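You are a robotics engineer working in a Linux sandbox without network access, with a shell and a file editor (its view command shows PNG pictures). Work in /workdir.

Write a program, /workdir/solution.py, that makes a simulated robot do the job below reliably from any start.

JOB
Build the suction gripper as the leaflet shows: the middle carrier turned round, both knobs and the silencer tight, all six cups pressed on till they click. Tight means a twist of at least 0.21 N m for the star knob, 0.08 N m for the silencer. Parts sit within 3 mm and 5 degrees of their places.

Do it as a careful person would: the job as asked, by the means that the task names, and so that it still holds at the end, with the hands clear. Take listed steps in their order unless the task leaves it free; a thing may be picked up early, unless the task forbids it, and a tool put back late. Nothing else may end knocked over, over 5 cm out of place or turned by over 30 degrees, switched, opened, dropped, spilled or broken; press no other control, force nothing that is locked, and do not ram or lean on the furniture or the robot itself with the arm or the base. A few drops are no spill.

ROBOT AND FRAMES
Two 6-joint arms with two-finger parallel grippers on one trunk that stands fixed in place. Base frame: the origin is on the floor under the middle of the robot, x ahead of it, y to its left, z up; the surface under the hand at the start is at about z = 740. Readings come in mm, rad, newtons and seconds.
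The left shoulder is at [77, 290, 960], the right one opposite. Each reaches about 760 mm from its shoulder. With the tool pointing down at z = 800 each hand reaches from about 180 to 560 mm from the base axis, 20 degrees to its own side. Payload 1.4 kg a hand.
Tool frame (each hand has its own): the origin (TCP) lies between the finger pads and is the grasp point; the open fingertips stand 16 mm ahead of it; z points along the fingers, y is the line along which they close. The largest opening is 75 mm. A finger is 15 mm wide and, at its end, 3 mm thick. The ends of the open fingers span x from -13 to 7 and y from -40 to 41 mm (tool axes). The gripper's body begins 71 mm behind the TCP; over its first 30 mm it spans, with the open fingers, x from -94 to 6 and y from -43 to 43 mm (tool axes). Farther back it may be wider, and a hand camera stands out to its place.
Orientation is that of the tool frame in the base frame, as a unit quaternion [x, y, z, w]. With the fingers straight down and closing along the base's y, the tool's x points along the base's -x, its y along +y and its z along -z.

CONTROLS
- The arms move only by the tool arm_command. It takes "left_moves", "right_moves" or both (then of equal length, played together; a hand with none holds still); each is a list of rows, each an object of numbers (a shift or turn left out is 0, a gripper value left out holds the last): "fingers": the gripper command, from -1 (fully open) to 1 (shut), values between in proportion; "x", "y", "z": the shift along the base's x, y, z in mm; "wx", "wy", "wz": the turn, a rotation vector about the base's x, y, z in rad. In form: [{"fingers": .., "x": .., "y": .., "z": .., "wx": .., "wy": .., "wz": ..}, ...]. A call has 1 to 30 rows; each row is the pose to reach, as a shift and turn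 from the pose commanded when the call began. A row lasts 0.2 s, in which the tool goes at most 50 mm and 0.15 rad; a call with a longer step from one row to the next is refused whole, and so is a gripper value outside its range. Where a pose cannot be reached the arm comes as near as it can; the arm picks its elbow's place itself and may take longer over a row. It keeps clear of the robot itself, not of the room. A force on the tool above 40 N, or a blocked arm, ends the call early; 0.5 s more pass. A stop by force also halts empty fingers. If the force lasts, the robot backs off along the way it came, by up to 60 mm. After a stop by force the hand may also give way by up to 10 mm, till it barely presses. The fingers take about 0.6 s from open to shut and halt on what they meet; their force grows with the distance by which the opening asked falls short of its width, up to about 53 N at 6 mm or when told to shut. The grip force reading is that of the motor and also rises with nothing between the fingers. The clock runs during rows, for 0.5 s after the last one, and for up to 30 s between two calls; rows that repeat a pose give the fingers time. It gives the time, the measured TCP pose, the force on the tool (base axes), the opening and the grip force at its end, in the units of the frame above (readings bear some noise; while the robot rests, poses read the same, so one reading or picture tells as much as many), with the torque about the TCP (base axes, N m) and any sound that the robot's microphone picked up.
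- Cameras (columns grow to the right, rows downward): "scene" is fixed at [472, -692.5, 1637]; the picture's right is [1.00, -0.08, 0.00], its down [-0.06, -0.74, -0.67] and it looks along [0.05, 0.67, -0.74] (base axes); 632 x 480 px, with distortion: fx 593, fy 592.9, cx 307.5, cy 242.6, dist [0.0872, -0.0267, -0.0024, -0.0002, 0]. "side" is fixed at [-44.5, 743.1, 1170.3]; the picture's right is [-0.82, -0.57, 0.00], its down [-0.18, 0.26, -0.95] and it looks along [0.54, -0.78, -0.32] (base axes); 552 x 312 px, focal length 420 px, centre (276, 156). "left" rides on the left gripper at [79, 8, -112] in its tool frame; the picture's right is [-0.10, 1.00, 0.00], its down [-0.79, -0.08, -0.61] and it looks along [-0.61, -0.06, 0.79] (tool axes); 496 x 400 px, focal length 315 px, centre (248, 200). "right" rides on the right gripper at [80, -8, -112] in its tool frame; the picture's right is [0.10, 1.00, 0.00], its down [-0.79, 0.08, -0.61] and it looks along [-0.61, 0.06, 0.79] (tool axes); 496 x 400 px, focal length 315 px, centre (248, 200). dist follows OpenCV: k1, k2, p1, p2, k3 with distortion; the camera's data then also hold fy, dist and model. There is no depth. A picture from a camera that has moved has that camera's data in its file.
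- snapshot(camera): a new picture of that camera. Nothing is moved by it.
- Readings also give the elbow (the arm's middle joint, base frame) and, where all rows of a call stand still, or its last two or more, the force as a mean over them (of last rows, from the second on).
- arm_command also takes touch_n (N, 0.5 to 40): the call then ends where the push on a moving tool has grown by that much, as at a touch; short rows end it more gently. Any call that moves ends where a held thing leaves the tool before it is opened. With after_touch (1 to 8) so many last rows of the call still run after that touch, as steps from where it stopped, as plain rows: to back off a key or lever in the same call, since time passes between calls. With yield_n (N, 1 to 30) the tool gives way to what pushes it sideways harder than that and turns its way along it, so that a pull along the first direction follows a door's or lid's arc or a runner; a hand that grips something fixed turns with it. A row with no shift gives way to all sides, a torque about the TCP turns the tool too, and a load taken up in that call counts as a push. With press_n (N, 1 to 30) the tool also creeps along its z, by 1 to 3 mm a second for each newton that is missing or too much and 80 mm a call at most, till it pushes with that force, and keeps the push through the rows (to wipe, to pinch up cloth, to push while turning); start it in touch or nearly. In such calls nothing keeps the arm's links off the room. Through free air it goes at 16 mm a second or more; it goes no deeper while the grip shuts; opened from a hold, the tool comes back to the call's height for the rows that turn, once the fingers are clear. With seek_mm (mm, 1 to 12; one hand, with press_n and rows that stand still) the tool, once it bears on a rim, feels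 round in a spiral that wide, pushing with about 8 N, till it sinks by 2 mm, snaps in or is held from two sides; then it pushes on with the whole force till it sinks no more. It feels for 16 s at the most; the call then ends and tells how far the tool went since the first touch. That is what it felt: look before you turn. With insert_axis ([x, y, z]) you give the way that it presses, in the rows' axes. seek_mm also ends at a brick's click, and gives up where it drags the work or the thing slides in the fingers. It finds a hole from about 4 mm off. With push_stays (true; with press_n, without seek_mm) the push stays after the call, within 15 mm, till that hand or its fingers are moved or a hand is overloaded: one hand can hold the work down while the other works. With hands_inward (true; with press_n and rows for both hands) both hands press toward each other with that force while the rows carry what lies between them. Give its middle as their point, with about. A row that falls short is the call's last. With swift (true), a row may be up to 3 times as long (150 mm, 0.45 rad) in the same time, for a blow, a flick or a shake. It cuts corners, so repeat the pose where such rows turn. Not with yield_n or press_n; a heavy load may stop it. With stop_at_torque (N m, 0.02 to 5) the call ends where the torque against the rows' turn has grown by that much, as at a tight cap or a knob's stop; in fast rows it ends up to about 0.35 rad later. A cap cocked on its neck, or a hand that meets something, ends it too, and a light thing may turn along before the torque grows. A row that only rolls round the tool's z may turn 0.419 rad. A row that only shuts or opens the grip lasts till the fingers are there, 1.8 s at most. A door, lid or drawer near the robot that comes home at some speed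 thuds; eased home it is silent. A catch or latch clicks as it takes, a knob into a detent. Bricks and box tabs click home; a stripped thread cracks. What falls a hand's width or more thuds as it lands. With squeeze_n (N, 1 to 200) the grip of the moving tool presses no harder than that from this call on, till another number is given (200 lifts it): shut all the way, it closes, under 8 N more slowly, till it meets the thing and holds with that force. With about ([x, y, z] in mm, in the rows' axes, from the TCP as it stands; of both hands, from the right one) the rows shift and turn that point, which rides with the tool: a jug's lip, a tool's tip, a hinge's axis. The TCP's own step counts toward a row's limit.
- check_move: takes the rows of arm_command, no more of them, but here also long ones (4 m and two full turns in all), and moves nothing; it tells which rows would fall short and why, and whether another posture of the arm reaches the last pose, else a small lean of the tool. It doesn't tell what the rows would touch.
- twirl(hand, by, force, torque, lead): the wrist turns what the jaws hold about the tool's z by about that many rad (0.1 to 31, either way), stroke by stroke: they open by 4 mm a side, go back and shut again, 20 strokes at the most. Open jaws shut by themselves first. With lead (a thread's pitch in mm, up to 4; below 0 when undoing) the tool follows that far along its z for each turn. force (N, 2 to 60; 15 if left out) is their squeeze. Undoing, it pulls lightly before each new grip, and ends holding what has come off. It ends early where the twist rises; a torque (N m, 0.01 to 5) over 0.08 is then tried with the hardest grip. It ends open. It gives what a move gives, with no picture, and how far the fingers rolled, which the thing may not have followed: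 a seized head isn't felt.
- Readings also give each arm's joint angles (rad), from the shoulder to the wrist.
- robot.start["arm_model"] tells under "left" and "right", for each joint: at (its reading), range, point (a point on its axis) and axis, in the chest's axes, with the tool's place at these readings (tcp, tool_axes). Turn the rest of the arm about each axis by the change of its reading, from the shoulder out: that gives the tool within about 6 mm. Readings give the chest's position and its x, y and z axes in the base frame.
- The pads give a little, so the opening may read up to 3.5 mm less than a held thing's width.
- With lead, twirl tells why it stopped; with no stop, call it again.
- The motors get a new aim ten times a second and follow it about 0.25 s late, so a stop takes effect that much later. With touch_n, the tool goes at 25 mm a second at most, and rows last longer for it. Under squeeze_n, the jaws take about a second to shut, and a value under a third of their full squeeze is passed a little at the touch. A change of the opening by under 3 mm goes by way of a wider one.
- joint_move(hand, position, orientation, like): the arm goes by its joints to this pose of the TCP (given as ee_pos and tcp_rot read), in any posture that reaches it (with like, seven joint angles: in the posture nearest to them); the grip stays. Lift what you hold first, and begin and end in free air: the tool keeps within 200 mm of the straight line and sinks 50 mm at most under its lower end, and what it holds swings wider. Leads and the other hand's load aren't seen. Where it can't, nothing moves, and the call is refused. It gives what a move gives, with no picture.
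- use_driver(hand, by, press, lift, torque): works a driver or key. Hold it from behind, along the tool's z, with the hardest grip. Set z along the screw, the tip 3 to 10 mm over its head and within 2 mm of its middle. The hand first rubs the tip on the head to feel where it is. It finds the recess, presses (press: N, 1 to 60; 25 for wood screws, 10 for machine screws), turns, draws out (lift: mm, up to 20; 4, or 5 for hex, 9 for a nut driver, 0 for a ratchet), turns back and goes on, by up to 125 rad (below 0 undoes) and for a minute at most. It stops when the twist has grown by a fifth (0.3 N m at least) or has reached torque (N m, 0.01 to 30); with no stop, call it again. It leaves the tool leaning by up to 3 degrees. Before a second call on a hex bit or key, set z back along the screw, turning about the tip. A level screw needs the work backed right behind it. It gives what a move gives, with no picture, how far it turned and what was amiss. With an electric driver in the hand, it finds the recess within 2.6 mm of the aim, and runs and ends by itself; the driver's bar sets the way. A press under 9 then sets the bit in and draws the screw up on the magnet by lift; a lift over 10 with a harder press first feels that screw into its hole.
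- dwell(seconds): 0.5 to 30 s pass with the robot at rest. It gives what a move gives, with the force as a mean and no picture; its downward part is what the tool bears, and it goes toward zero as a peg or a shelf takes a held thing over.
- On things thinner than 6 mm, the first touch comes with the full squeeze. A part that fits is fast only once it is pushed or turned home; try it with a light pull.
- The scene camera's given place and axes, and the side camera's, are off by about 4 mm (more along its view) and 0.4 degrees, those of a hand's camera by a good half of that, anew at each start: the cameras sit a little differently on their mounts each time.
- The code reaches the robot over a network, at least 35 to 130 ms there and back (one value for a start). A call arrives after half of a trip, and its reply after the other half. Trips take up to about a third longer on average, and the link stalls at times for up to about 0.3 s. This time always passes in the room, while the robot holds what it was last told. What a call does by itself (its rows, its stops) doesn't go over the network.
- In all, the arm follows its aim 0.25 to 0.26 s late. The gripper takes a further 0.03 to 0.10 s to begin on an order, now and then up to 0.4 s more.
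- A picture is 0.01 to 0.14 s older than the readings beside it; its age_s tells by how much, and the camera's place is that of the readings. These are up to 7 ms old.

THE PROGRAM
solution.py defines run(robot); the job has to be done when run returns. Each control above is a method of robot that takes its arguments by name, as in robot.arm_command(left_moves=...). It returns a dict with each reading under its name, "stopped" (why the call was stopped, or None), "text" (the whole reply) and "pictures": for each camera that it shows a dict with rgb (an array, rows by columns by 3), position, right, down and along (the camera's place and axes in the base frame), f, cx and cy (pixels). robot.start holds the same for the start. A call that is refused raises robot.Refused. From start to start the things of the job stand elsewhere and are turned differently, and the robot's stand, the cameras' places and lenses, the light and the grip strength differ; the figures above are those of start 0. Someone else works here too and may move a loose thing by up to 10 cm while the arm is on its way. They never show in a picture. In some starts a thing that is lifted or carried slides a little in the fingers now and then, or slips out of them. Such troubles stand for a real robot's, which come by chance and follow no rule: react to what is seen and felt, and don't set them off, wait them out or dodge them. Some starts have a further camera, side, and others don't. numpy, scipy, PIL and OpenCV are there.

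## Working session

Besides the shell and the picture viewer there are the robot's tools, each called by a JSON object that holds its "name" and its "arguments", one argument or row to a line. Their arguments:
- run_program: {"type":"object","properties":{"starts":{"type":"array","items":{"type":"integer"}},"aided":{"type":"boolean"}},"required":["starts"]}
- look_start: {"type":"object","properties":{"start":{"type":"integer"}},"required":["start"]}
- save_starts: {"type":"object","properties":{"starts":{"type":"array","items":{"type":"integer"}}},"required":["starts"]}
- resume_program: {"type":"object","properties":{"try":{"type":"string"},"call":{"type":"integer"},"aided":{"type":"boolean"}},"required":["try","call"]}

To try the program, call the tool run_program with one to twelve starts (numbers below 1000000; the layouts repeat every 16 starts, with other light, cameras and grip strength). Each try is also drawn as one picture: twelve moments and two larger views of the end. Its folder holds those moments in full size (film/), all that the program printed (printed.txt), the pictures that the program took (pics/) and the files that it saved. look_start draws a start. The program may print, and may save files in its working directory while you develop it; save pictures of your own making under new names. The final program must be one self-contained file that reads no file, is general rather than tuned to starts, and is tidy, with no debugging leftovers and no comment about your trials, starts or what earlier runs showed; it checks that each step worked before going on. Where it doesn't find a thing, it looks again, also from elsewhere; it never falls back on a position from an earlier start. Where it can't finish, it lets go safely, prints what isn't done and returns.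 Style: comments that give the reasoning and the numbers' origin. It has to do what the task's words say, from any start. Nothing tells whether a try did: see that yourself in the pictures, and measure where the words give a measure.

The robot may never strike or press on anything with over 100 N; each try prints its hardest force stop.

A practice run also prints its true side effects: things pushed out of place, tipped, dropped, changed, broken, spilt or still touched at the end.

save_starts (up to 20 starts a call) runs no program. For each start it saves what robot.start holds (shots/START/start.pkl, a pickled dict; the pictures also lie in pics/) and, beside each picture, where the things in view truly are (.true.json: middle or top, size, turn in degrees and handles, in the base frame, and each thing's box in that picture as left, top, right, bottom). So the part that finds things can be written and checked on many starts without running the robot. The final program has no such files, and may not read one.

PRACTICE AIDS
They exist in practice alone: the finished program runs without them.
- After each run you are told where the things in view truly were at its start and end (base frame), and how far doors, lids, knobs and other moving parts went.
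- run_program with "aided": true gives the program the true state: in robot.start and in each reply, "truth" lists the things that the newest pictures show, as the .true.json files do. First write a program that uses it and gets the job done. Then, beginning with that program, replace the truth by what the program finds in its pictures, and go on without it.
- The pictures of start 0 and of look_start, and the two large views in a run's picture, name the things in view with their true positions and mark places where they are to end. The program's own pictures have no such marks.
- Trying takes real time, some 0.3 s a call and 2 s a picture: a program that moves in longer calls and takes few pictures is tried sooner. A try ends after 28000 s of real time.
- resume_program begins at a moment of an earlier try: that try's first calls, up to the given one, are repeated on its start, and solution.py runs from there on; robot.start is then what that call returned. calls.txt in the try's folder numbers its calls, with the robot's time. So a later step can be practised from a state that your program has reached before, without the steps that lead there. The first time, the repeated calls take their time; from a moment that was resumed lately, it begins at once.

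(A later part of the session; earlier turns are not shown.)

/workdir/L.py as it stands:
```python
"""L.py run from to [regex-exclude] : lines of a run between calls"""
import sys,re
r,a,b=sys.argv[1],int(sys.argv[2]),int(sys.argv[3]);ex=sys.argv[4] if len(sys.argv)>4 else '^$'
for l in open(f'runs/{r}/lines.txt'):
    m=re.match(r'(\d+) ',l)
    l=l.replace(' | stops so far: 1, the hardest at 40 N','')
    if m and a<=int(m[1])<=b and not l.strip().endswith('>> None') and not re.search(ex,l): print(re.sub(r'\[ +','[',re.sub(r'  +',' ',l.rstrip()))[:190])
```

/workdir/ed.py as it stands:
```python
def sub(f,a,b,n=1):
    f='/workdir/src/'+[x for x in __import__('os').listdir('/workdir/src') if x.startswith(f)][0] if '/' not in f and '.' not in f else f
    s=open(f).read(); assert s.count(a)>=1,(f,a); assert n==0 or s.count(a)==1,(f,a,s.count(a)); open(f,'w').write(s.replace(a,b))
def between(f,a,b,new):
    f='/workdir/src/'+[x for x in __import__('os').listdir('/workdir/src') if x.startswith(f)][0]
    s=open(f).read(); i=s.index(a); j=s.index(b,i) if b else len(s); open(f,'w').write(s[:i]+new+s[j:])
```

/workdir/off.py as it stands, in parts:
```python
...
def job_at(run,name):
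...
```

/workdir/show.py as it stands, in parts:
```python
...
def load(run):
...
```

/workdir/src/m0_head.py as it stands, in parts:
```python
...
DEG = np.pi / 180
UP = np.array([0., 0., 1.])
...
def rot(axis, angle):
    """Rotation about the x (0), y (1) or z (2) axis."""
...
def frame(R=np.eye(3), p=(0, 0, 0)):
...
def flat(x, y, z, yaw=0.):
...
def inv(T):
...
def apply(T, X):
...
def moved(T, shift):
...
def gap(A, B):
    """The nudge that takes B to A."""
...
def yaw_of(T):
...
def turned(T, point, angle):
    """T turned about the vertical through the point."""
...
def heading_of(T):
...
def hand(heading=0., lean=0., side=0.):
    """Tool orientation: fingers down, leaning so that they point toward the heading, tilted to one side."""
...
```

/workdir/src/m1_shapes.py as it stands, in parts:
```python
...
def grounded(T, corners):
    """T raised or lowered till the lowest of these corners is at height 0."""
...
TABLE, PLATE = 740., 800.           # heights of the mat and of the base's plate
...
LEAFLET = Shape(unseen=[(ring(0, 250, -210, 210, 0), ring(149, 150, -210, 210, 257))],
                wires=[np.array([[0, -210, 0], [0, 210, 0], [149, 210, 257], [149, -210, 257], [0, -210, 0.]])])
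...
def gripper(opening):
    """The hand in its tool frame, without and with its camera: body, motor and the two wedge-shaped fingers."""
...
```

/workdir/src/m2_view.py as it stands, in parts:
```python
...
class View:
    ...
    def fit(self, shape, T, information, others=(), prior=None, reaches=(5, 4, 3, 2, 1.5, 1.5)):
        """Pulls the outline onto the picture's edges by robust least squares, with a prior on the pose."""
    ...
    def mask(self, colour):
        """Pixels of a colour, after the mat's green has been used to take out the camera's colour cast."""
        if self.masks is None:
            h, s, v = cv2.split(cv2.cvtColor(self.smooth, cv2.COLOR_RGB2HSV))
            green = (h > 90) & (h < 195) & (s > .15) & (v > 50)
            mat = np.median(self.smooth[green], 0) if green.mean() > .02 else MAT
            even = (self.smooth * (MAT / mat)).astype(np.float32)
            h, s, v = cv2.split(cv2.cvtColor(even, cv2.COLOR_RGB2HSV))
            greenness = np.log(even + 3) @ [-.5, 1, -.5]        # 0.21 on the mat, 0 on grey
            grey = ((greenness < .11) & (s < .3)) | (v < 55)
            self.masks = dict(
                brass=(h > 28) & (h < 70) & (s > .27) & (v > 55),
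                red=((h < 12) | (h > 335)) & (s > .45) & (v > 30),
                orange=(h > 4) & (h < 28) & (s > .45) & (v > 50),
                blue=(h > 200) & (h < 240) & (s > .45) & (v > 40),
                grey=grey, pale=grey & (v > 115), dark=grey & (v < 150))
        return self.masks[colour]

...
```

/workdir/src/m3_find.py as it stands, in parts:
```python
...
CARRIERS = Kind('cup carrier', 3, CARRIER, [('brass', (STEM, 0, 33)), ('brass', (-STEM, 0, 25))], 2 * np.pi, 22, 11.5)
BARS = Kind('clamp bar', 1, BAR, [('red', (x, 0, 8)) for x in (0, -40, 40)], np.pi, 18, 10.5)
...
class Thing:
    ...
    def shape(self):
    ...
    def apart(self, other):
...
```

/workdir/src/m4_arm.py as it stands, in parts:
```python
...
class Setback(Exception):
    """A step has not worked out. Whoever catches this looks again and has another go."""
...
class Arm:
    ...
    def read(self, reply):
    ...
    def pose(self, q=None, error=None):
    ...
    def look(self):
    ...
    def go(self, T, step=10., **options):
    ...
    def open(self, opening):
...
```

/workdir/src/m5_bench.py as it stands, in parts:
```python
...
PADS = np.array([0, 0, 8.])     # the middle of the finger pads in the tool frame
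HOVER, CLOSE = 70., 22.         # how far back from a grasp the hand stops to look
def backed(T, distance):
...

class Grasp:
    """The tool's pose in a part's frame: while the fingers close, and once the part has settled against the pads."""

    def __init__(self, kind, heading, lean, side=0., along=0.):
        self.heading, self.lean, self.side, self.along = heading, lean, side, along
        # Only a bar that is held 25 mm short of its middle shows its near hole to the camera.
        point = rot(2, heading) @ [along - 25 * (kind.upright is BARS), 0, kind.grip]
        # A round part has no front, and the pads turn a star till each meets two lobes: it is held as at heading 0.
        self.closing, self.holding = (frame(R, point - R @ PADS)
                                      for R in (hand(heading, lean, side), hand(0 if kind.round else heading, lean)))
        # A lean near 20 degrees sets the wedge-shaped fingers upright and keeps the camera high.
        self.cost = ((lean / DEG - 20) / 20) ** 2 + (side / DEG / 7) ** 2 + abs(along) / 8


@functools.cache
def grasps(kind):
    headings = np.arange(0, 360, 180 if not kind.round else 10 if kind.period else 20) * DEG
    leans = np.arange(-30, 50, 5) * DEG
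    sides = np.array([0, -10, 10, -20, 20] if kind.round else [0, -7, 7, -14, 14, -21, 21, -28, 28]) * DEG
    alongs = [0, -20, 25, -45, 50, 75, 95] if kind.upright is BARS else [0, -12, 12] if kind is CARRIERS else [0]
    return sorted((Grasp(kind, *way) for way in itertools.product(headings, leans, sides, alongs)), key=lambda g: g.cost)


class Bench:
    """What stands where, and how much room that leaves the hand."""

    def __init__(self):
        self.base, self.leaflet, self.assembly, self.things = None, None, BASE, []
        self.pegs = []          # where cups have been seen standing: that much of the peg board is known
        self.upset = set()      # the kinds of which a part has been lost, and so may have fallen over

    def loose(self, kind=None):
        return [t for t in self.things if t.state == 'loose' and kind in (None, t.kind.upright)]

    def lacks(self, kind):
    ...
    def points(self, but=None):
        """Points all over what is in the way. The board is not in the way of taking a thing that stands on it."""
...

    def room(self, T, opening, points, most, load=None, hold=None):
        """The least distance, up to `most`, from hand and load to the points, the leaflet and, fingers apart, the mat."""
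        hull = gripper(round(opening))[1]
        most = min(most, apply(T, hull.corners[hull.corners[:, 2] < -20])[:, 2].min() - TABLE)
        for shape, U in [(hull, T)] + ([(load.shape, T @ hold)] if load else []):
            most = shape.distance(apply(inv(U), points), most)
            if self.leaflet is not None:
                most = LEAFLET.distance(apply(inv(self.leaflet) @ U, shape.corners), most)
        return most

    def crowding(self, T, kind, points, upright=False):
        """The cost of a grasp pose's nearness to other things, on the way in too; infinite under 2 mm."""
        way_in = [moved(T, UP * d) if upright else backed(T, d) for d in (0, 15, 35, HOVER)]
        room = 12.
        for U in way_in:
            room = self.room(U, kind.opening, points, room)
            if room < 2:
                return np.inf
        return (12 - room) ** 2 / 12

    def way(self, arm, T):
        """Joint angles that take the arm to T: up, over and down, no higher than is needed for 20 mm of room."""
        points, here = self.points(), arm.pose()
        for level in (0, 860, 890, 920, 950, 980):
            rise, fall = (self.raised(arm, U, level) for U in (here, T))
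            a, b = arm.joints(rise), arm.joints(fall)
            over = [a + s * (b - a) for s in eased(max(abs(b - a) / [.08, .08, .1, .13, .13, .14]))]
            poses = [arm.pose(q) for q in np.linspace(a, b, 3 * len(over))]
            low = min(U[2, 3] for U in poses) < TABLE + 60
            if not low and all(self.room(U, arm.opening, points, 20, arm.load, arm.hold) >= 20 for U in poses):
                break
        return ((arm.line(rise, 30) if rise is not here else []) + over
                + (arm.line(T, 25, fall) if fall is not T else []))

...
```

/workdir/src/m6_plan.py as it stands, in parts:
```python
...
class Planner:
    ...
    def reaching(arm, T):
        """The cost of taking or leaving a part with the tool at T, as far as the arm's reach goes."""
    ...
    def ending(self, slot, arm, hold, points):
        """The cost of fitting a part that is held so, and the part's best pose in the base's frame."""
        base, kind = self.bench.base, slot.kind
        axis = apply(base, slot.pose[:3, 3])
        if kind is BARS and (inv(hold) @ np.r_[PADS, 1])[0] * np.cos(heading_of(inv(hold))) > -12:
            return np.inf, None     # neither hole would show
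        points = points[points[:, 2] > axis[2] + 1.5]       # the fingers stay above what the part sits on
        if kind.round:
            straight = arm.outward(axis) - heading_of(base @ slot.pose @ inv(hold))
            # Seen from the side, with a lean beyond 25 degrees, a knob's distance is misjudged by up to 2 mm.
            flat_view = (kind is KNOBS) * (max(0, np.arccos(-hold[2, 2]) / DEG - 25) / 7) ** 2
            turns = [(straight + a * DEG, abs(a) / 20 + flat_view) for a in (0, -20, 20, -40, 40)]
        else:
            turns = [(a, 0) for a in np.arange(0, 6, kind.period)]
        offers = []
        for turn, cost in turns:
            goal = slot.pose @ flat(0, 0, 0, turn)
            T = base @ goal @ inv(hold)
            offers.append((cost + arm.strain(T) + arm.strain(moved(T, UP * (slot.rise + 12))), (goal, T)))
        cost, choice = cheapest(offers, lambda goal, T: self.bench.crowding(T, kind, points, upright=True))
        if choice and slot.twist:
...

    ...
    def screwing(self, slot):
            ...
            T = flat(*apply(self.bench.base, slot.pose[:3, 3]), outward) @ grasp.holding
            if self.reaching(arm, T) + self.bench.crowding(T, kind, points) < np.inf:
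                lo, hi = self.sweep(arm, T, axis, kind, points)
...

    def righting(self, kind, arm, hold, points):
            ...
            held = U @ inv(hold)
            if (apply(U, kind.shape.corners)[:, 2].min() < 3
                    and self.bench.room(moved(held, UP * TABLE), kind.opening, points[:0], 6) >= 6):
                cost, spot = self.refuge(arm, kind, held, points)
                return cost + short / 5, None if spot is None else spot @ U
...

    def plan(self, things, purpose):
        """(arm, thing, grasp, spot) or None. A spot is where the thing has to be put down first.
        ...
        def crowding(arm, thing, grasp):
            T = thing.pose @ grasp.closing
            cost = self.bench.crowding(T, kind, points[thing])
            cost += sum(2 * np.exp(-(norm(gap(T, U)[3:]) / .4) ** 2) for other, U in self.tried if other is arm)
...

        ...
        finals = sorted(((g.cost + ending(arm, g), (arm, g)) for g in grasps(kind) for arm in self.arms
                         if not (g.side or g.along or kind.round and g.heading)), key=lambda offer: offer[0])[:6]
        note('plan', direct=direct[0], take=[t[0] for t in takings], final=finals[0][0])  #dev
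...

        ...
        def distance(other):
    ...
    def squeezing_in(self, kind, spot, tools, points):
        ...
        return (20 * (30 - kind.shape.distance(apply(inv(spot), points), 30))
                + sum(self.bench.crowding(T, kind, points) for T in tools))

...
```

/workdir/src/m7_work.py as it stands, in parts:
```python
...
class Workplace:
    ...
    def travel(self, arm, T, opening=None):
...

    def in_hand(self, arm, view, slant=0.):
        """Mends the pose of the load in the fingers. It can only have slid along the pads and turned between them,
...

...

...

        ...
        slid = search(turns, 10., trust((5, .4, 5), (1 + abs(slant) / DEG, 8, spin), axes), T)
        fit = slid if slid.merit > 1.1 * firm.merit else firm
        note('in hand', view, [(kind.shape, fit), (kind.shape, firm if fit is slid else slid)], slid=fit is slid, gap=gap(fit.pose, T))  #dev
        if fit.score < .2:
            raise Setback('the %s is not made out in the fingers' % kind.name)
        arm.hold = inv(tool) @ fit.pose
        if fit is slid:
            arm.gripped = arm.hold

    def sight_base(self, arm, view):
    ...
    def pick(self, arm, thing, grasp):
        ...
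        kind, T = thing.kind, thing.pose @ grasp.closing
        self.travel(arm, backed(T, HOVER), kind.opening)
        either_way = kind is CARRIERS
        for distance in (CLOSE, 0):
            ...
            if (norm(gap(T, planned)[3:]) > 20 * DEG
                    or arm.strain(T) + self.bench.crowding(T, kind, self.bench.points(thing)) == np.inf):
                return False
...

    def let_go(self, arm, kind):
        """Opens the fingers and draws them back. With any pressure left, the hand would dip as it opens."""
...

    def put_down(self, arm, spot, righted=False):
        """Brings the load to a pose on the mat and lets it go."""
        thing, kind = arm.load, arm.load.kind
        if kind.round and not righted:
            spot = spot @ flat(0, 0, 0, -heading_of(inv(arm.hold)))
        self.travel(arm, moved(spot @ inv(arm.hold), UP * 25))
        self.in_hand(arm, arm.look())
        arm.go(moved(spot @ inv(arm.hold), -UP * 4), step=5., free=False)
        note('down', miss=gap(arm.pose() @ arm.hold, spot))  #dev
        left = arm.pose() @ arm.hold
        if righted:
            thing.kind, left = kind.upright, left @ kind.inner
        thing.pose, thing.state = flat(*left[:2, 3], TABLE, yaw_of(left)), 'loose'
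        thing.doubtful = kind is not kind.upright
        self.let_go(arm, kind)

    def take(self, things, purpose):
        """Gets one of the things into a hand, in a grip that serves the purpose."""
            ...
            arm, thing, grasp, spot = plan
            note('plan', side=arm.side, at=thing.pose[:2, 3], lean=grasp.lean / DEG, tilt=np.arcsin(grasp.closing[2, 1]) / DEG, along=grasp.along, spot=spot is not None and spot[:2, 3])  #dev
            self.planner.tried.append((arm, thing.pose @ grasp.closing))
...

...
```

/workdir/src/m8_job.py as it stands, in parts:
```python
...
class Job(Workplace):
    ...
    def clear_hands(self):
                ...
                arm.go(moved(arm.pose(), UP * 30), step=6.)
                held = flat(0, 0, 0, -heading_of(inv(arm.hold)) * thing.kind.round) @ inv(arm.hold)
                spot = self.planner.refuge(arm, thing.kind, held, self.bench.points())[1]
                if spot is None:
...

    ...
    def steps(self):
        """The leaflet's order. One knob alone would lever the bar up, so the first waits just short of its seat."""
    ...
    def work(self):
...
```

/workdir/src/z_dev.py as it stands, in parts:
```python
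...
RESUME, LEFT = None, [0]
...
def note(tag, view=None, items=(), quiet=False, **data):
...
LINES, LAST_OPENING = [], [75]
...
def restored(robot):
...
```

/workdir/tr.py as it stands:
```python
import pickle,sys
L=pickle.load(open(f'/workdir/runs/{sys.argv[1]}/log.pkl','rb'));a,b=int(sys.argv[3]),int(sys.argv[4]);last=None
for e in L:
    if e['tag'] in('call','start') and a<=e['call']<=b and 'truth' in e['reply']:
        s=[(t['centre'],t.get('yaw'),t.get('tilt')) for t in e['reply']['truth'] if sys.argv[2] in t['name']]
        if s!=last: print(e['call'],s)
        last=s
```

```bash
cd /workdir; cat > /tmp/e.py <<'E'
from ed import *
between('m5','class Grasp:','class Bench:','''class Grasp:
    """The tool's pose in a part's frame: while the fingers close, and once the part has settled against the pads.

    side: a tilt toward one finger, for more reach or room
    skew: a turn of the hand against a bar that lies far off, so that the closing fingers swing the bar round
    """

    def __init__(self, kind, heading, lean, side=0., along=0., skew=0.):
        self.heading, self.lean, self.side, self.along, self.skew = heading, lean, side, along, skew
        # Only a bar that is held 25 mm short of its middle shows its near hole to the camera.
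        self.point = rot(2, heading) @ [along - 25 * (kind.upright is BARS), 0, kind.grip]
        # A round part has no front, and the pads turn a star till each meets two lobes: it is held as at heading 0.
        self.closing, self.holding = (frame(R, self.point - R @ PADS)
                                      for R in (hand(heading + skew, lean, side), hand(0 if kind.round else heading, lean)))
        self.opening = (kind.opening + 22 * np.sin(abs(skew))) / np.cos(skew)       # a finger is 22 mm wide at the bar's top
        # A lean near 20 degrees sets the wedge-shaped fingers upright and keeps the camera high.
        self.cost = ((lean / DEG - 20) / 20) ** 2 + (side / DEG / 7) ** 2 + abs(along) / 8 + abs(skew) / DEG / 6


@functools.cache
def grasps(kind):
    bar = kind.upright is BARS
    headings = np.arange(0, 360, 180 if not kind.round else 10 if kind.period else 20) * DEG
    leans = np.arange(-30, 50, 5) * DEG
    # At more than 14 degrees, the upper finger would pass over the flat bar.
    sides = (np.arange(-20, 21, 10) if kind.round else np.arange(-14, 15, 7) if bar else np.arange(-28, 29, 7)) * DEG
    alongs = [0, -20, 25, -45, 50, 75, 95] if bar else [0, -12, 12] if kind is CARRIERS else [0]
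    ways = list(itertools.product(headings, leans, sides, alongs))
    if bar:
        ways += itertools.product(headings, leans[11::2], sides, alongs, np.array([-45, -25, 25, 45]) * DEG)
    return sorted((Grasp(kind, *way) for way in ways), key=lambda g: g.cost)


''')
between('m5','    def crowding(','    def way(','''    def crowding(self, T, opening, points, upright=False):
        """The cost of a grasp pose's nearness to other things, on the way in too; infinite under 2 mm."""
        way_in = [moved(T, UP * d) if upright else backed(T, d) for d in (0, 15, 35, HOVER)]
        room = 12.
        for U in way_in:
            room = self.room(U, opening, points, room)
            if room < 2:
                return np.inf
        return (12 - room) ** 2 / 12

    def taking(self, thing, grasp, T, points):
        """The same for taking a thing with the tool at T; what the fingers swing round needs 6 mm of room as well."""
        pivot = apply(thing.pose, grasp.point)
        swung = [turned(thing.pose, pivot, share * grasp.skew) for share in (.33, .67, 1) if grasp.skew]
        if any(self.clearance(thing.shape, U, points, 6) < 6 for U in swung):
            return np.inf
        return self.crowding(T, grasp.opening, points)

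''')
between('m5','    def room(','    def crowding(','''    def clearance(self, shape, T, points, most):
        """The least distance, up to `most`, from a shape to the points and to the leaflet."""
        most = shape.distance(apply(inv(T), points), most)
        return most if self.leaflet is None else LEAFLET.distance(apply(inv(self.leaflet) @ T, shape.corners), most)

    def room(self, T, opening, points, most, load=None, hold=None):
        """The same for the hand and its load; but for the fingers, the hand has to keep off the mat too."""
        most = self.clearance(gripper(round(opening))[1], T, points, min(most, body_height(T) - TABLE))
        return self.clearance(load.shape, T @ hold, points, most) if load else most

''')
sub('m5','''class Grasp:''','''def body_height(T):
    """The height of the lowest point of the hand, its fingers apart."""
    corners = gripper(75)[1].corners
    return apply(T, corners[corners[:, 2] < -60])[:, 2].min()


def leaving(kind, hold, pose=np.eye(4)):
    """The tool pose that lays a held part down in this pose, turned about the pads where the hand would hit the mat."""
    corners = np.vstack([apply(hold, kind.shape.corners), gripper(round(kind.width))[1].corners])
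    tilts = {abs(a): 0 for a in ()}
    poses = [(abs(a), grounded(pose @ inv(hold) @ frame(rot(1, a * DEG), PADS) @ frame(p=-PADS), corners)) for a in range(-90, 91, 5)]
    return min(poses, key=lambda way: way[0] + 50 * max(0, 8 - body_height(way[1])))[1]


class Grasp:''')
sub('m5',"    tilts = {abs(a): 0 for a in ()}\n","")
sub('m6',"self.bench.crowding(T, kind, points, upright=True)","self.bench.crowding(T, kind.opening, points, upright=True)")
sub('m6',"self.reaching(arm, T) + self.bench.crowding(T, kind, points) <","self.reaching(arm, T) + self.bench.crowding(T, kind.opening, points) <")
sub('m6',"cost = self.bench.crowding(T, kind, points[thing])","cost = self.bench.taking(thing, grasp, T, points[thing])")
sub('m6',"sum(self.bench.crowding(T, kind, points) for T in tools)","sum(self.bench.crowding(T, kind.opening, points) for T in tools)")
sub('m6',"if not (g.side or g.along or kind.round and g.heading))","if not (g.side or g.along or g.skew or kind.round and g.heading))")
sub('m6',"""            if (apply(U, kind.shape.corners)[:, 2].min() < 3
                    and self.bench.room(moved(held, UP * TABLE), kind.opening, points[:0], 6) >= 6):
""","""            if apply(U, kind.shape.corners)[:, 2].min() < 3 and body_height(held) >= 8:
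""")
sub('m7',"self.travel(arm, backed(T, HOVER), kind.opening)\n        either_way","self.travel(arm, backed(T, HOVER), grasp.opening)\n        either_way")
sub('m7',"self.bench.crowding(T, kind, self.bench.points(thing))","self.bench.taking(thing, grasp, T, self.bench.points(thing))")
sub('m7',"along=grasp.along, spot","along=grasp.along, skew=grasp.skew / DEG, spot")
sub('m7',"fit = slid if slid.merit > 1.1 * firm.merit else firm","fit = slid if slid.merit > 1.1 * firm.merit and slid.score > firm.score else firm")
between('m7','    def put_down(','    def take(','''    def put_down(self, arm, spot, righted=False):
        """Brings the load to a pose on the mat and lets it go. A part that may not stand well there gets a look later."""
        thing, kind = arm.load, arm.load.kind
        if kind.round and not righted:
            spot = spot @ flat(0, 0, 0, -heading_of(inv(arm.hold)))
        self.travel(arm, moved(leaving(kind, arm.hold, spot), UP * (TABLE + 25)))
        seen = self.in_hand(arm, arm.look(), must=False)
        arm.go(moved(leaving(kind, arm.hold, spot), UP * (TABLE - 4)), step=5., free=False)
        note('down', miss=gap(arm.pose() @ arm.hold, spot))  #dev
        left = arm.pose() @ arm.hold
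        thing.doubtful = kind is not kind.upright or not seen or left[2, 2] < np.cos(12 * DEG)
        if righted:
            thing.kind, left = kind.upright, left @ kind.inner
        thing.pose, thing.state = flat(*left[:2, 3], TABLE, yaw_of(left)), 'loose'
        self.let_go(arm, kind)

''')
sub('m7',"def in_hand(self, arm, view, slant=0.):","def in_hand(self, arm, view, slant=0., must=True):")
sub('m7',"""        if fit.score < .2:
            raise Setback('the %s is not made out in the fingers' % kind.name)
        arm.hold = inv(tool) @ fit.pose
        if fit is slid:
            arm.gripped = arm.hold
""","""        if fit.score >= .2:
            arm.hold = inv(tool) @ fit.pose
            arm.gripped = arm.hold if fit is slid else arm.gripped
        elif must:
            raise Setback('the %s is not made out in the fingers' % kind.name)
        return fit.score >= .2
""")
sub('m8',"""                held = flat(0, 0, 0, -heading_of(inv(arm.hold)) * thing.kind.round) @ inv(arm.hold)
""","""                held = leaving(thing.kind, arm.hold, flat(0, 0, 0, -heading_of(inv(arm.hold)) * thing.kind.round))
""")
E
PYTHONPATH=. python3 /tmp/e.py; grep -n "crowding(" src/m*.py | cut -c1-150
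cat > /tmp/t.py <<'E'
exec(open('off.py').read())
j=job_at('020_start204','fit the clamp bar');slot=j.slots[3];bar=j.bench.loose(BARS)[0]
print(j.bench.leaflet[:3,3],yaw_of(j.bench.leaflet)/DEG,len(grasps(BARS)))
for x,y,a in ((619,300,-90),(692,236,-93),(714,235,-102),(666,213,-78),(643,167,-76),(720,330,-90),(700,150,-80)):
    bar.pose=flat(x,y,TABLE,a*DEG);t=time.time()
    p=j.planner.plan([bar],functools.partial(j.planner.ending,slot))
    print(x,y,a,LINES[-1],p and (p[0].side,[round(v/DEG) for v in (p[2].heading,p[2].lean,p[2].side,p[2].skew)],p[2].along,round(p[2].opening),p[3] is not None and p[3][:2,3]),'%.1f s'%(time.time()-t))
E
OMP_NUM_THREADS=1 timeout 570 python3 /tmp/t.py
```

```text
src/m5_bench.py:110:    def crowding(self, T, opening, points, upright=False):
src/m5_bench.py:126:        return self.crowding(T, grasp.opening, points)
src/m6_plan.py:96:        cost, choice = cheapest(offers, lambda goal, T: self.bench.crowding(T, kind.opening, points, upright=True))
src/m6_plan.py:114:            if self.reaching(arm, T) + self.bench.crowding(T, kind.opening, points) < np.inf:
src/m6_plan.py:150:        def crowding(arm, thing, grasp):
src/m6_plan.py:192:        def crowding(arm, thing, grasp, spot, other, retake):
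src/m6_plan.py:208:                + sum(self.bench.crowding(T, kind.opening, points) for T in tools))
[756.4 -46.7 740. ] 4.902777217345278 1960
619 300 -90 123 plan  direct=4.83 take=[4.1 inf] final=0.74 ('left', [180, 20, -14, 0], 0, 32, False) 0.9 s
692 236 -93 123 plan  direct=inf take=[18.9  inf] final=0.74 ('left', [180, 35, -14, -45], 25, 67, array([490., 240.])) 2.7 s
714 235 -102 123 plan  direct=inf take=[21. inf] final=0.74 ('left', [180, 45, -14, -45], 50, 67, array([490., 240.])) 1.7 s
666 213 -78 123 plan  direct=9.72 take=[7.9 inf] final=0.74 ('left', [0, 35, 14, 0], 0, 32, False) 0.4 s
643 167 -76 123 plan  direct=5.46 take=[3.6 inf] final=0.74 ('left', [0, 30, 14, 0], 0, 32, False) 0.4 s
720 330 -90 123 plan  direct=18.54 take=[16.3  inf] final=0.74 ('left', [180, 45, -14, -45], 0, 67, False) 0.3 s
700 150 -80 123 plan  direct=inf take=[inf inf] final=0.74 None 0.4 s
```

```bash
cd /workdir; cat > bone.py <<'E'
def body(robot):
    job = restored(robot); steps = list(job.steps())[-RESUME['left']:][:1]
    job.steps = lambda: steps
    job.work()
E
python3 build.py dev bone.py 020_start204 "fit the clamp bar"
```

```text
resume 020_start204 call 123
```

{"name": "resume_program", "arguments": {
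  "try": "020_start204",
  "call": 123,
  "aided": true
}}

```text
start 204: the program ran to its end; ended at 254 s after 0 calls; force stops 0; side effects: none; picture: runs/021_start204/film.png
truly, at the start (base frame, mm): cup carrier middle [372.0, 85.0, 766.0], turned 15.0 degrees; cup carrier middle [515.0, 249.0, 766.0], turned -31.0 degrees; cup carrier middle [409.0, 351.0, 766.0], turned 21.0 degrees; clamp bar middle [619.0, 300.0, 746.0], turned -90.0 degrees; large suction cup middle [473.0, -133.0, 762.0], turned -82.0 degrees; small suction cup middle [426.0, -140.0, 759.0], turned -82.0 degrees; large suction cup middle [480.0, -178.0, 762.0], turned -82.0 degrees; small suction cup middle [433.0, -185.0, 759.0], turned -82.0 degrees; large suction cup middle [487.0, -222.0, 762.0], turned -82.0 degrees; small suction cup middle [439.0, -229.0, 759.0], turned -82.0 degrees; star knob middle [548.0, -168.0, 751.0], turned -80.0 degrees; star knob middle [632.0, -82.0, 751.0], turned -104.0 degrees; silencer middle [640.0, -255.0, 762.0], turned -75.0 degrees; peg board middle [456.0, -181.0, 748.0], turned -82.0 degrees
truly, at the end (base frame, mm): cup carrier middle [500.0, 30.0, 826.0], turned -180.0 degrees; cup carrier middle [500.0, -21.0, 826.0], turned 0.0 degrees; cup carrier middle [500.0, 80.0, 826.0], turned 0.0 degrees; clamp bar middle [619.0, 300.0, 746.0], turned -90.0 degrees; large suction cup middle [473.0, -133.0, 762.0], turned -82.0 degrees; small suction cup middle [426.0, -140.0, 759.0], turned -82.0 degrees; large suction cup middle [480.0, -178.0, 762.0], turned -82.0 degrees; small suction cup middle [433.0, -185.0, 759.0], turned -82.0 degrees; large suction cup middle [487.0, -222.0, 762.0], turned -82.0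 degrees; small suction cup middle [439.0, -229.0, 759.0], turned -82.0 degrees; star knob middle [548.0, -168.0, 751.0], turned -80.0 degrees; star knob middle [632.0, -82.0, 751.0], turned -104.0 degrees; silencer middle [640.0, -255.0, 762.0], turned -75.0 degrees; peg board middle [456.0, -181.0, 748.0], turned -82.0 degrees; gripper leaflet middle [852.0, -37.0, 873.0], turned -85.0 degrees
ion.py", line 1681, in mount
    arm = self.take(self.round_up(slot.kind), functools.partial(self.planner.ending, slot))
  File "solution.py", line 1548, in take
    if self.pick(arm, thing, grasp):
       ~~~~~~~~~^^^^^^^^^^^^^^^^^^^
  File "solution.py", line 1489, in pick
    self.travel(arm, backed(T, HOVER), grasp.opening)
    ~~~~~~~~~~~^^^^^^^^^^^^^^^^^^^^^^^^^^^^^^^^^^^^^^
  File "solution.py", line 1266, in travel
    arm.follow(self.bench.way(arm, T), rest=2, opening=opening)
    ~~~~~~~~~~^^^^^^^^^^^^^^^^^^^^^^^^^^^^^^^^^^^^^^^^^^^^^^^^^
  File "solution.py", line 769, in follow
    self.play(aims + aims[-1:] * rest, **options)
    ~~~~~~~~~^^^^^^^^^^^^^^^^^^^^^^^^^^^^^^^^^^^^
  File "solution.py", line 741, in play
    rows += rows[-1:] * 3 * (rows[-1][2] < .55)
            ~~~~~~~~~~~~~~^~~~~~~~~~~~~~~~~~~~~
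TypeError: can't multiply sequence by non-int of type 'numpy.bool'

calls 123 real 116 s
```

```bash
cd /workdir; sed -i 's/rows += rows\[-1:\] \* 3 \* (rows\[-1\]\[2\] < .55)/rows += rows[-1:] * (3 if rows[-1][2] < .55 else 0)/' src/m4_arm.py; python3 build.py dev bone.py 020_start204 "fit the clamp bar"
```

```text
resume 020_start204 call 123
```

{"name": "resume_program", "arguments": {
  "try": "020_start204",
  "call": 123,
  "aided": true
}}

```text
start 204: the program ran to its end; ended at 443 s after 89 calls; force stops 0; side effects: none; picture: runs/022_start204/film.png
truly, at the start (base frame, mm): cup carrier middle [372.0, 85.0, 766.0], turned 15.0 degrees; cup carrier middle [515.0, 249.0, 766.0], turned -31.0 degrees; cup carrier middle [409.0, 351.0, 766.0], turned 21.0 degrees; clamp bar middle [619.0, 300.0, 746.0], turned -90.0 degrees; large suction cup middle [473.0, -133.0, 762.0], turned -82.0 degrees; small suction cup middle [426.0, -140.0, 759.0], turned -82.0 degrees; large suction cup middle [480.0, -178.0, 762.0], turned -82.0 degrees; small suction cup middle [433.0, -185.0, 759.0], turned -82.0 degrees; large suction cup middle [487.0, -222.0, 762.0], turned -82.0 degrees; small suction cup middle [439.0, -229.0, 759.0], turned -82.0 degrees; star knob middle [548.0, -168.0, 751.0], turned -80.0 degrees; star knob middle [632.0, -82.0, 751.0], turned -104.0 degrees; silencer middle [640.0, -255.0, 762.0], turned -75.0 degrees; peg board middle [456.0, -181.0, 748.0], turned -82.0 degrees
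truly, at the end (base frame, mm): cup carrier middle [500.0, 30.0, 826.0], turned -180.0 degrees; cup carrier middle [500.0, -21.0, 826.0], turned 0.0 degrees; cup carrier middle [500.0, 80.0, 826.0], turned 0.0 degrees; clamp bar middle [500.0, 29.0, 822.0], turned -90.0 degrees; large suction cup middle [473.0, -133.0, 762.0], turned -82.0 degrees; small suction cup middle [426.0, -140.0, 759.0], turned -82.0 degrees; large suction cup middle [480.0, -178.0, 762.0], turned -82.0 degrees; small suction cup middle [433.0, -185.0, 759.0], turned -82.0 degrees; large suction cup middle [487.0, -222.0, 762.0], turned -82.0 degrees; small suction cup middle [439.0, -229.0, 759.0], turned -82.0 degrees; star knob middle [548.0, -168.0, 751.0], turned -80.0 degrees; star knob middle [632.0, -82.0, 751.0], turned -104.0 degrees; silencer middle [640.0, -255.0, 762.0], turned -75.0 degrees; peg board middle [456.0, -181.0, 748.0], turned -82.0 degrees
Setback: the clamp bar is not where it was.
Setback: the fingers have missed the clamp bar.
The suction gripper is built.
calls 212 real 138 s
```

```bash
cd /workdir; python3 L.py 022_start204 123 215 'survey|base' | cut -c1-170; python3 tr.py 022_start204 "clamp bar" 120 215 | head -20
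```

```text
123 == fit the clamp bar (0 s, clock 254)
123 plan direct=4.74 take=[4. inf] final=0.74
123 plan side=left at=[616.4 298.8] lean=20.00 tilt=-14.00 along=0 skew=0.00 spot=False
125 sight (0.94 372 0.75) gap=[1.1 1.2 2.5 -0.1 -0. -0.1]
127 sight (0.01 4 0.00) (0.00 0 0.00) gap=[-6.8 -0.2 -0.1 0.1 0. -0.2]
127 SETBACK why=the clamp bar is not where it was
138 inspect (0.96 543 0.93) at=[693. 234.9 747.5] all=up:0.88 F2:0.46
138 inspect (0.94 506 0.84) at=[692.9 237.9 747.6] all=up:0.88 F2:0.46
138 inspect (0.96 392 0.87) at=[693.1 236.9 747.4] all=up:0.88 F2:0.46
138 plan direct=inf take=[17.9 inf] final=0.74
138 plan side=left at=[693.2 234.9] lean=35.00 tilt=-14.00 along=25 skew=-45.00 spot=[490. 240.]
140 sight (0.95 446 0.86) gap=[-0.4 2.2 0.5 -0.2 0.4 -0.4]
142 sight (0.94 461 0.86) gap=[0.5 2.9 1.3 0.4 0.1 0.8]
146 plan direct=inf take=[19.5 inf] final=0.74
146 plan side=left at=[693.3 240. ] lean=45.00 tilt=14.00 along=50 skew=25.00 spot=[490. 240.]
148 sight (0.98 439 0.87) gap=[-0.6 -0.5 -1.2 -0.2 0.8 -0.6]
150 sight (0.98 501 0.83) gap=[0.2 -4.2 0.8 -0.1 0.2 -0.1]
150 plan direct=inf take=[20.6 inf] final=0.74
150 plan side=left at=[692.9 235.3] lean=35.00 tilt=-14.00 along=25 skew=-45.00 spot=[490. 240.]
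152 sight (0.96 439 0.86) gap=[0. 1.8 -0.7 -0.2 -1. -0.2]
154 sight (0.94 479 0.86) gap=[1.3 2.6 0.4 -0. 0.1 0.2]
158 plan direct=inf take=[21.1 inf] final=0.74
158 plan side=left at=[694.2 239.7] lean=45.00 tilt=7.00 along=75 skew=45.00 spot=[490. 240.]
160 sight (0.99 603 0.95) gap=[-1.3 -1.2 -0.4 0.3 0.2 0.4]
162 sight (0.97 870 0.91) gap=[0.7 5.1 0.5 -0.4 0. -0.9]
165 taking miss=[2.9 -0.1 3.6 -0.1 -0.8 0.2]
166 grip width=0.00 force=39.00
166 SETBACK why=the fingers have missed the clamp bar
171 plan direct=14.65 take=[12.8 inf] final=0.74
171 plan side=left at=[689.1 234. ] lean=45.00 tilt=14.00 along=-20 skew=0.00 spot=False
173 sight (0.91 235 0.63) gap=[1.4 -3.1 2. 0.3 -0.5 -0.1]
175 sight (0.91 205 0.67) gap=[0.7 -0.2 0.2 -0.1 0.5 0.1]
178 taking miss=[1.1 2.8 3.2 0.1 -0.1 0.4]
179 grip width=17.40 force=55.70
181 in hand (0.84 170 0.48) (0.89 193 0.49) slid=False gap=[1. -0.8 -0.6 0.6 -1.1 0.2]
182 == above clamp bar (98 s, clock 397)
183 in hand (0.84 171 0.24) (0.87 191 0.25) slid=False gap=[-0.2 0.1 -0.3 0.3 -0.2 -0.2]
183 off off=[0.8 1.6 42.9 1.3 -0.1 -0.2] height=42.86
185 in hand (0.87 188 0.27) (0.81 164 0.25) slid=True gap=[0.1 -0.2 -0. -0.1 -0.8 0. ]
185 off off=[1.9 -0.5 28.1 0.7 -1.5 -0. ] height=28.14
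191 dipped miss=[-0.5 -1.2 -1.5 0.2 -0.5 -0.3]
191 lowered miss=[-0.5 -1.2 23.4 0.2 -0.5 -0.3]
193 in hand (0.85 187 0.25) (0.84 184 0.24) slid=False gap=[-0. 0. 0. -0. 0.2 0. ]
193 off off=[-0.3 -0.7 23.7 0.2 -0.4 -0.2] height=23.67
196 in hand (0.87 190 0.23) (0.88 193 0.23) slid=False gap=[0.1 -0.1 0.1 -0.1 -0.3 0.1]
196 off off=[0.1 -2.3 32.2 -0.5 -0.9 -0.2] height=32.19
201 dipped miss=[-1.4 -0.2 -5.7 0.8 -0.1 0. ]
202 lowered miss=[-0.1 -0.8 -0.6 -0.2 -0.2 -0. ]
204 in hand (0.78 169 0.25) (0.77 168 0.25) slid=False gap=[-0.3 -0.1 -0.5 0.3 0.4 -0.1]
204 off off=[-0.3 -0.6 0.1 0.1 0.1 -0.2] height=0.07
208 gauge (0.84 227 0.37) gap=[-0.1 -1.2 0. -0. 0.1 0. ] height=0.01
124 [([619.0, 300.0, 746.0], -90.0, 0)]
126 [([693.0, 239.0, 746.0], -95.0, 0)]
166 [([692.0, 235.0, 746.0], -71.0, 0)]
169 [([691.0, 235.0, 746.0], -71.0, 0)]
179 [([696.0, 228.0, 748.0], -71.0, 17)]
180 [([689.0, 226.0, 756.0], -71.0, 15)]
182 [([501.0, 31.0, 864.0], -90.0, 2)]
184 [([502.0, 29.0, 850.0], -90.0, 2)]
186 [([498.0, 29.0, 847.0], -90.0, 1)]
187 [([500.0, 28.0, 847.0], -90.0, 1)]
188 [([500.0, 29.0, 846.0], -90.0, 1)]
189 [([499.0, 29.0, 846.0], -90.0, 1)]
191 [([500.0, 29.0, 845.0], -90.0, 0)]
194 [([501.0, 28.0, 858.0], -90.0, 0)]
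195 [([500.0, 27.0, 854.0], -90.0, 1)]
197 [([500.0, 28.0, 853.0], -90.0, 0)]
198 [([501.0, 29.0, 852.0], -90.0, 1)]
199 [([502.0, 31.0, 851.0], -90.0, 1)]
200 [([501.0, 30.0, 851.0], -90.0, 1)]
201 [([499.0, 30.0, 842.0], -90.0, 1)]
```

```bash
cd /workdir; python3 pl.py 022_start204 141 145 | cut -c1-200;  python3 pl.py 022_start204 161 166| cut -c1-200; python3 sh.py 022.204:142 022.204:162 022.204:183 022.204:196
```

```text
141 left 8 last [ 28.87  14.88 -31.93  -0.01   0.01  -0.02] f None pos [678.9, 229.2, 776.1] J [0.147, 1.178, 0.0, 0.916, 0.435, 1.89, 0.887] F [2.3, -0.9, 1.3] w 67.7
    aim [-0.142  1.192  0.675 -2.46   0.312  0.881] q [-0.146  1.175  0.682 -2.47   0.32   0.886]
    end [-0.145  1.174  0.686 -2.471  0.32   0.888] True
143 left 8 last [ 12.23  10.42 -16.39   0.02   0.     0.02] f None pos [690.2, 234.0, 766.8] J [0.136, 1.265, 0.0, 0.778, 0.487, 1.894, 0.88] F [-10.0, 0.7, 2.9] w 67.7
    aim [-0.128  1.298  0.526 -2.417  0.331  0.876] q [-0.138  1.264  0.541 -2.415  0.325  0.881]
    end [-0.132  1.28   0.537 -2.428  0.323  0.883] True
144 left 6 last [ 4.68  1.21 -2.66 -0.   -0.02  0.  ] f None pos [695.6, 235.9, 767.0] J [0.133, 1.276, 0.0, 0.766, 0.469, 1.892, 0.88] F [-7.5, -0.5, 4.4] w 67.7
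    aim [-0.128  1.298  0.526 -2.439  0.332  0.875] q [-0.133  1.276  0.524 -2.429  0.322  0.88 ]
    end [-0.132  1.28   0.537 -2.428  0.325  0.881] True
145 left 6 last [ -8.57   1.73 -11.92   0.01   0.03   0.  ] f None pos [695.3, 235.8, 766.6] J [0.134, 1.276, 0.0, 0.768, 0.468, 1.897, 0.878] F [-5.9, -0.7, 6.5] w 67.7
    aim [-0.128  1.298  0.548 -2.439  0.333  0.875] q [-0.134  1.273  0.531 -2.435  0.324  0.878]
    end [-0.132  1.28   0.537 -2.429  0.325  0.88 ] True
161 left 7 last [ 19.99 -30.72 -16.42   0.04  -0.02   0.03] f None pos [673.1, 206.3, 770.7] J [0.073, 1.157, 0.0, 1.023, 0.274, 1.126, -0.616] F [-10.9, 1.9, 2.9] w 67.7
    aim [-0.086  1.174  0.772 -2.635 -0.425 -0.611] q [-0.073  1.157  0.783 -2.626 -0.445 -0.618]
    end [-0.083  1.156  0.783 -2.624 -0.433 -0.618] True
163 left 4 last [  6.22  -6.36 -17.64   0.01   0.02  -0.02] f None pos [683.2, 200.4, 759.3] J [0.082, 1.241, 0.0, 0.897, 0.321, 1.127, -0.621] F [-9.5, 0.9, 2.7] w 67.7
    aim [-0.09   1.271  0.636 -2.571 -0.437 -0.629] q [-0.082  1.241  0.658 -2.581 -0.444 -0.621]
    end [-0.087  1.253  0.647 -2.582 -0.445 -0.622] True
164 left 2 last [ 3.8  -4.56  1.33 -0.02 -0.02 -0.01] f None pos [686.5, 196.9, 759.5] J [0.086, 1.246, 0.0, 0.895, 0.298, 1.122, -0.621] F [-6.7, 1.5, 2.7] w 67.7
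    aim [-0.09   1.271  0.636 -2.593 -0.453 -0.628] q [-0.086  1.247  0.655 -2.602 -0.448 -0.621]
    end [-0.087  1.253  0.647 -2.582 -0.445 -0.621] True
165 left 2 last [-6.16  3.16 -5.61  0.02  0.03  0.01] f None pos [686.4, 197.1, 759.3] J [0.086, 1.25, 0.0, 0.888, 0.309, 1.126, -0.621] F [-4.9, 1.1, 3.0] w 67.7
    aim [-0.09   1.271  0.636 -2.571 -0.437 -0.628] q [-0.087  1.249  0.649 -2.595 -0.444 -0.62 ]
    end [-0.087  1.253  0.647 -2.582 -0.445 -0.621] True
166 left 1 last [0. 0. 0. 0. 0. 0.] f 1.0 pos [689.8, 193.4, 765.8] J [0.087, 1.246, 0.0, 0.878, 0.305, 1.108, -0.628] F [-6.2, 0.1, 3.0] w 0.0
    aim [-0.09   1.269  0.637 -2.578 -0.437 -0.628] q [-0.088  1.246  0.639 -2.599 -0.461 -0.626]
```

View /workdir/v/a.png

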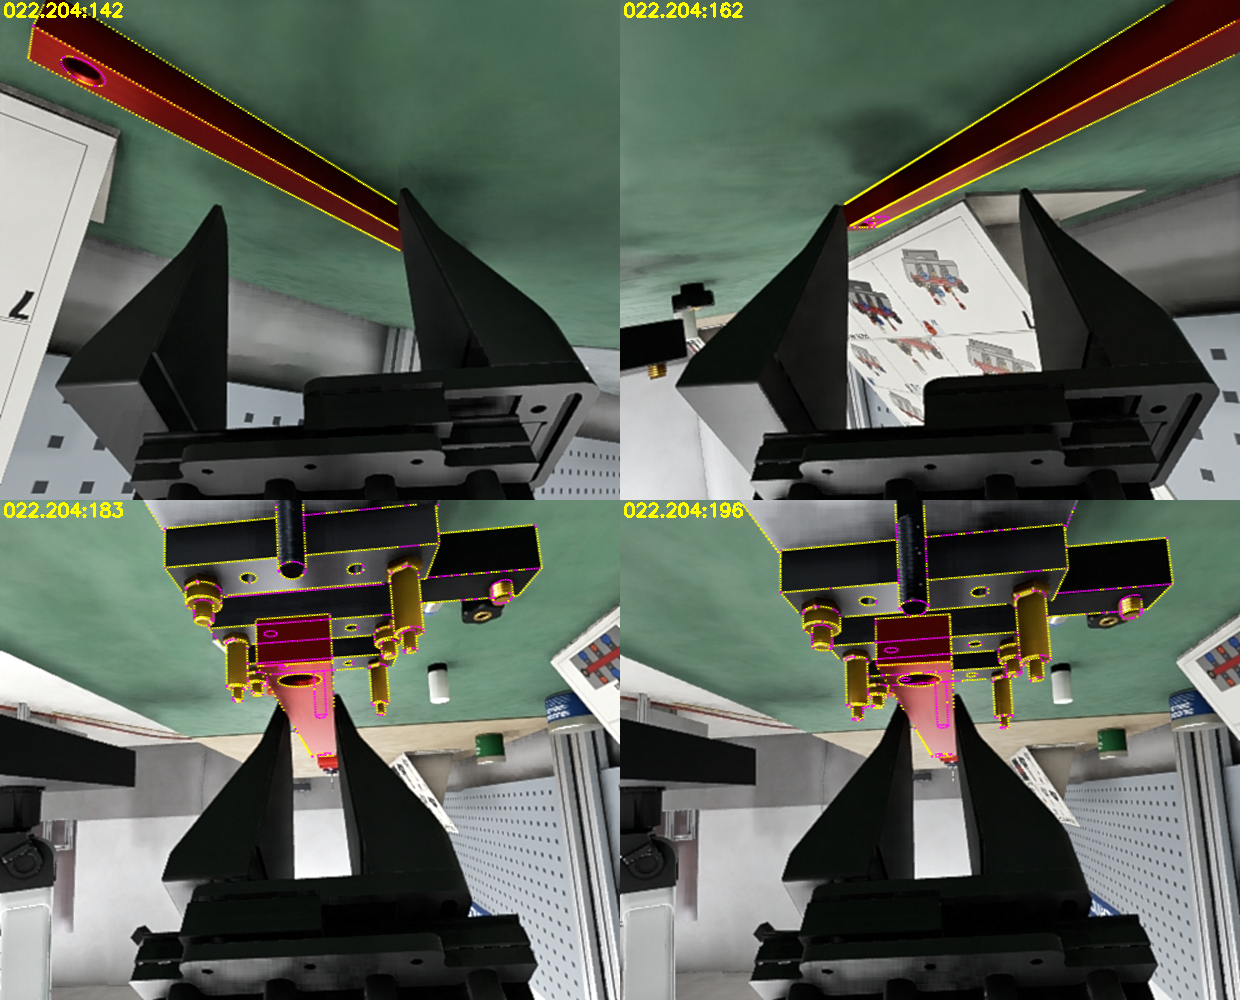

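```bash
cd /workdir; cat > /tmp/e.py <<'E'
from ed import *
sub('m5',"itertools.product(headings, leans[11::2], sides, alongs, np.array([-45, -25, 25, 45]) * DEG)","itertools.product(headings, leans[11:], [0], alongs, np.array([-50, -40, -30, 30, 40, 50]) * DEG)")
sub('m5',"self.opening = (kind.opening + 22 * np.sin(abs(skew))) / np.cos(skew)       # a finger is 22 mm wide at the bar's top","self.opening = (kind.opening + 20 * np.sin(abs(skew))) / np.cos(skew)       # a finger is 20 mm wide at the bar's top")
sub('m2',"red=((h < 12) | (h > 335)) & (s > .45) & (v > 30),","red=((h < 12) | (h > 335)) & (s > np.where(v > 190, .25, .45)) & (v > 30),      # it glares pink")
E
PYTHONPATH=. python3 /tmp/e.py; OMP_NUM_THREADS=1 timeout 570 python3 /tmp/t.py;  python3 build.py dev bone.py 020_start204 "fit the clamp bar"
```

```text
[756.4 -46.7 740. ] 4.902777217345278 1540
619 300 -90 123 plan  direct=4.83 take=[4.1 inf] final=0.74 ('left', [180, 20, -14, 0], 0, 32, False) 0.6 s
692 236 -93 123 plan  direct=inf take=[22.8  inf] final=0.74 ('left', [180, 45, 0, -50], 75, 74, array([490., 240.])) 2.6 s
714 235 -102 123 plan  direct=inf take=[inf inf] final=0.74 None 0.4 s
666 213 -78 123 plan  direct=9.72 take=[7.9 inf] final=0.74 ('left', [0, 35, 14, 0], 0, 32, False) 0.4 s
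643 167 -76 123 plan  direct=5.46 take=[3.6 inf] final=0.74 ('left', [0, 30, 14, 0], 0, 32, False) 0.3 s
720 330 -90 123 plan  direct=inf take=[inf inf] final=0.74 None 0.2 s
700 150 -80 123 plan  direct=inf take=[inf inf] final=0.74 None 0.3 s
resume 020_start204 call 123
```

{"name": "resume_program", "arguments": {
  "try": "020_start204",
  "call": 123,
  "aided": true
}}

```text
start 204: the program ran to its end; ended at 370 s after 55 calls; force stops 0; side effects: none; picture: runs/023_start204/film.png
truly, at the start (base frame, mm): cup carrier middle [372.0, 85.0, 766.0], turned 15.0 degrees; cup carrier middle [515.0, 249.0, 766.0], turned -31.0 degrees; cup carrier middle [409.0, 351.0, 766.0], turned 21.0 degrees; clamp bar middle [619.0, 300.0, 746.0], turned -90.0 degrees; large suction cup middle [473.0, -133.0, 762.0], turned -82.0 degrees; small suction cup middle [426.0, -140.0, 759.0], turned -82.0 degrees; large suction cup middle [480.0, -178.0, 762.0], turned -82.0 degrees; small suction cup middle [433.0, -185.0, 759.0], turned -82.0 degrees; large suction cup middle [487.0, -222.0, 762.0], turned -82.0 degrees; small suction cup middle [439.0, -229.0, 759.0], turned -82.0 degrees; star knob middle [548.0, -168.0, 751.0], turned -80.0 degrees; star knob middle [632.0, -82.0, 751.0], turned -104.0 degrees; silencer middle [640.0, -255.0, 762.0], turned -75.0 degrees; peg board middle [456.0, -181.0, 748.0], turned -82.0 degrees
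truly, at the end (base frame, mm): cup carrier middle [500.0, 30.0, 826.0], turned -180.0 degrees; cup carrier middle [500.0, -21.0, 826.0], turned 0.0 degrees; cup carrier middle [500.0, 80.0, 826.0], turned 0.0 degrees; clamp bar middle [501.0, 29.0, 822.0], turned -90.0 degrees; large suction cup middle [473.0, -133.0, 762.0], turned -82.0 degrees; small suction cup middle [426.0, -140.0, 759.0], turned -82.0 degrees; large suction cup middle [480.0, -178.0, 762.0], turned -82.0 degrees; small suction cup middle [433.0, -185.0, 759.0], turned -82.0 degrees; large suction cup middle [487.0, -222.0, 762.0], turned -82.0 degrees; small suction cup middle [439.0, -229.0, 759.0], turned -82.0 degrees; star knob middle [548.0, -168.0, 751.0], turned -80.0 degrees; star knob middle [632.0, -82.0, 751.0], turned -104.0 degrees; silencer middle [640.0, -255.0, 762.0], turned -75.0 degrees; peg board middle [456.0, -181.0, 748.0], turned -82.0 degrees
Setback: the clamp bar is not where it was.
Setback: the fingers have missed the clamp bar.
The suction gripper is built.
calls 178 real 80 s
```

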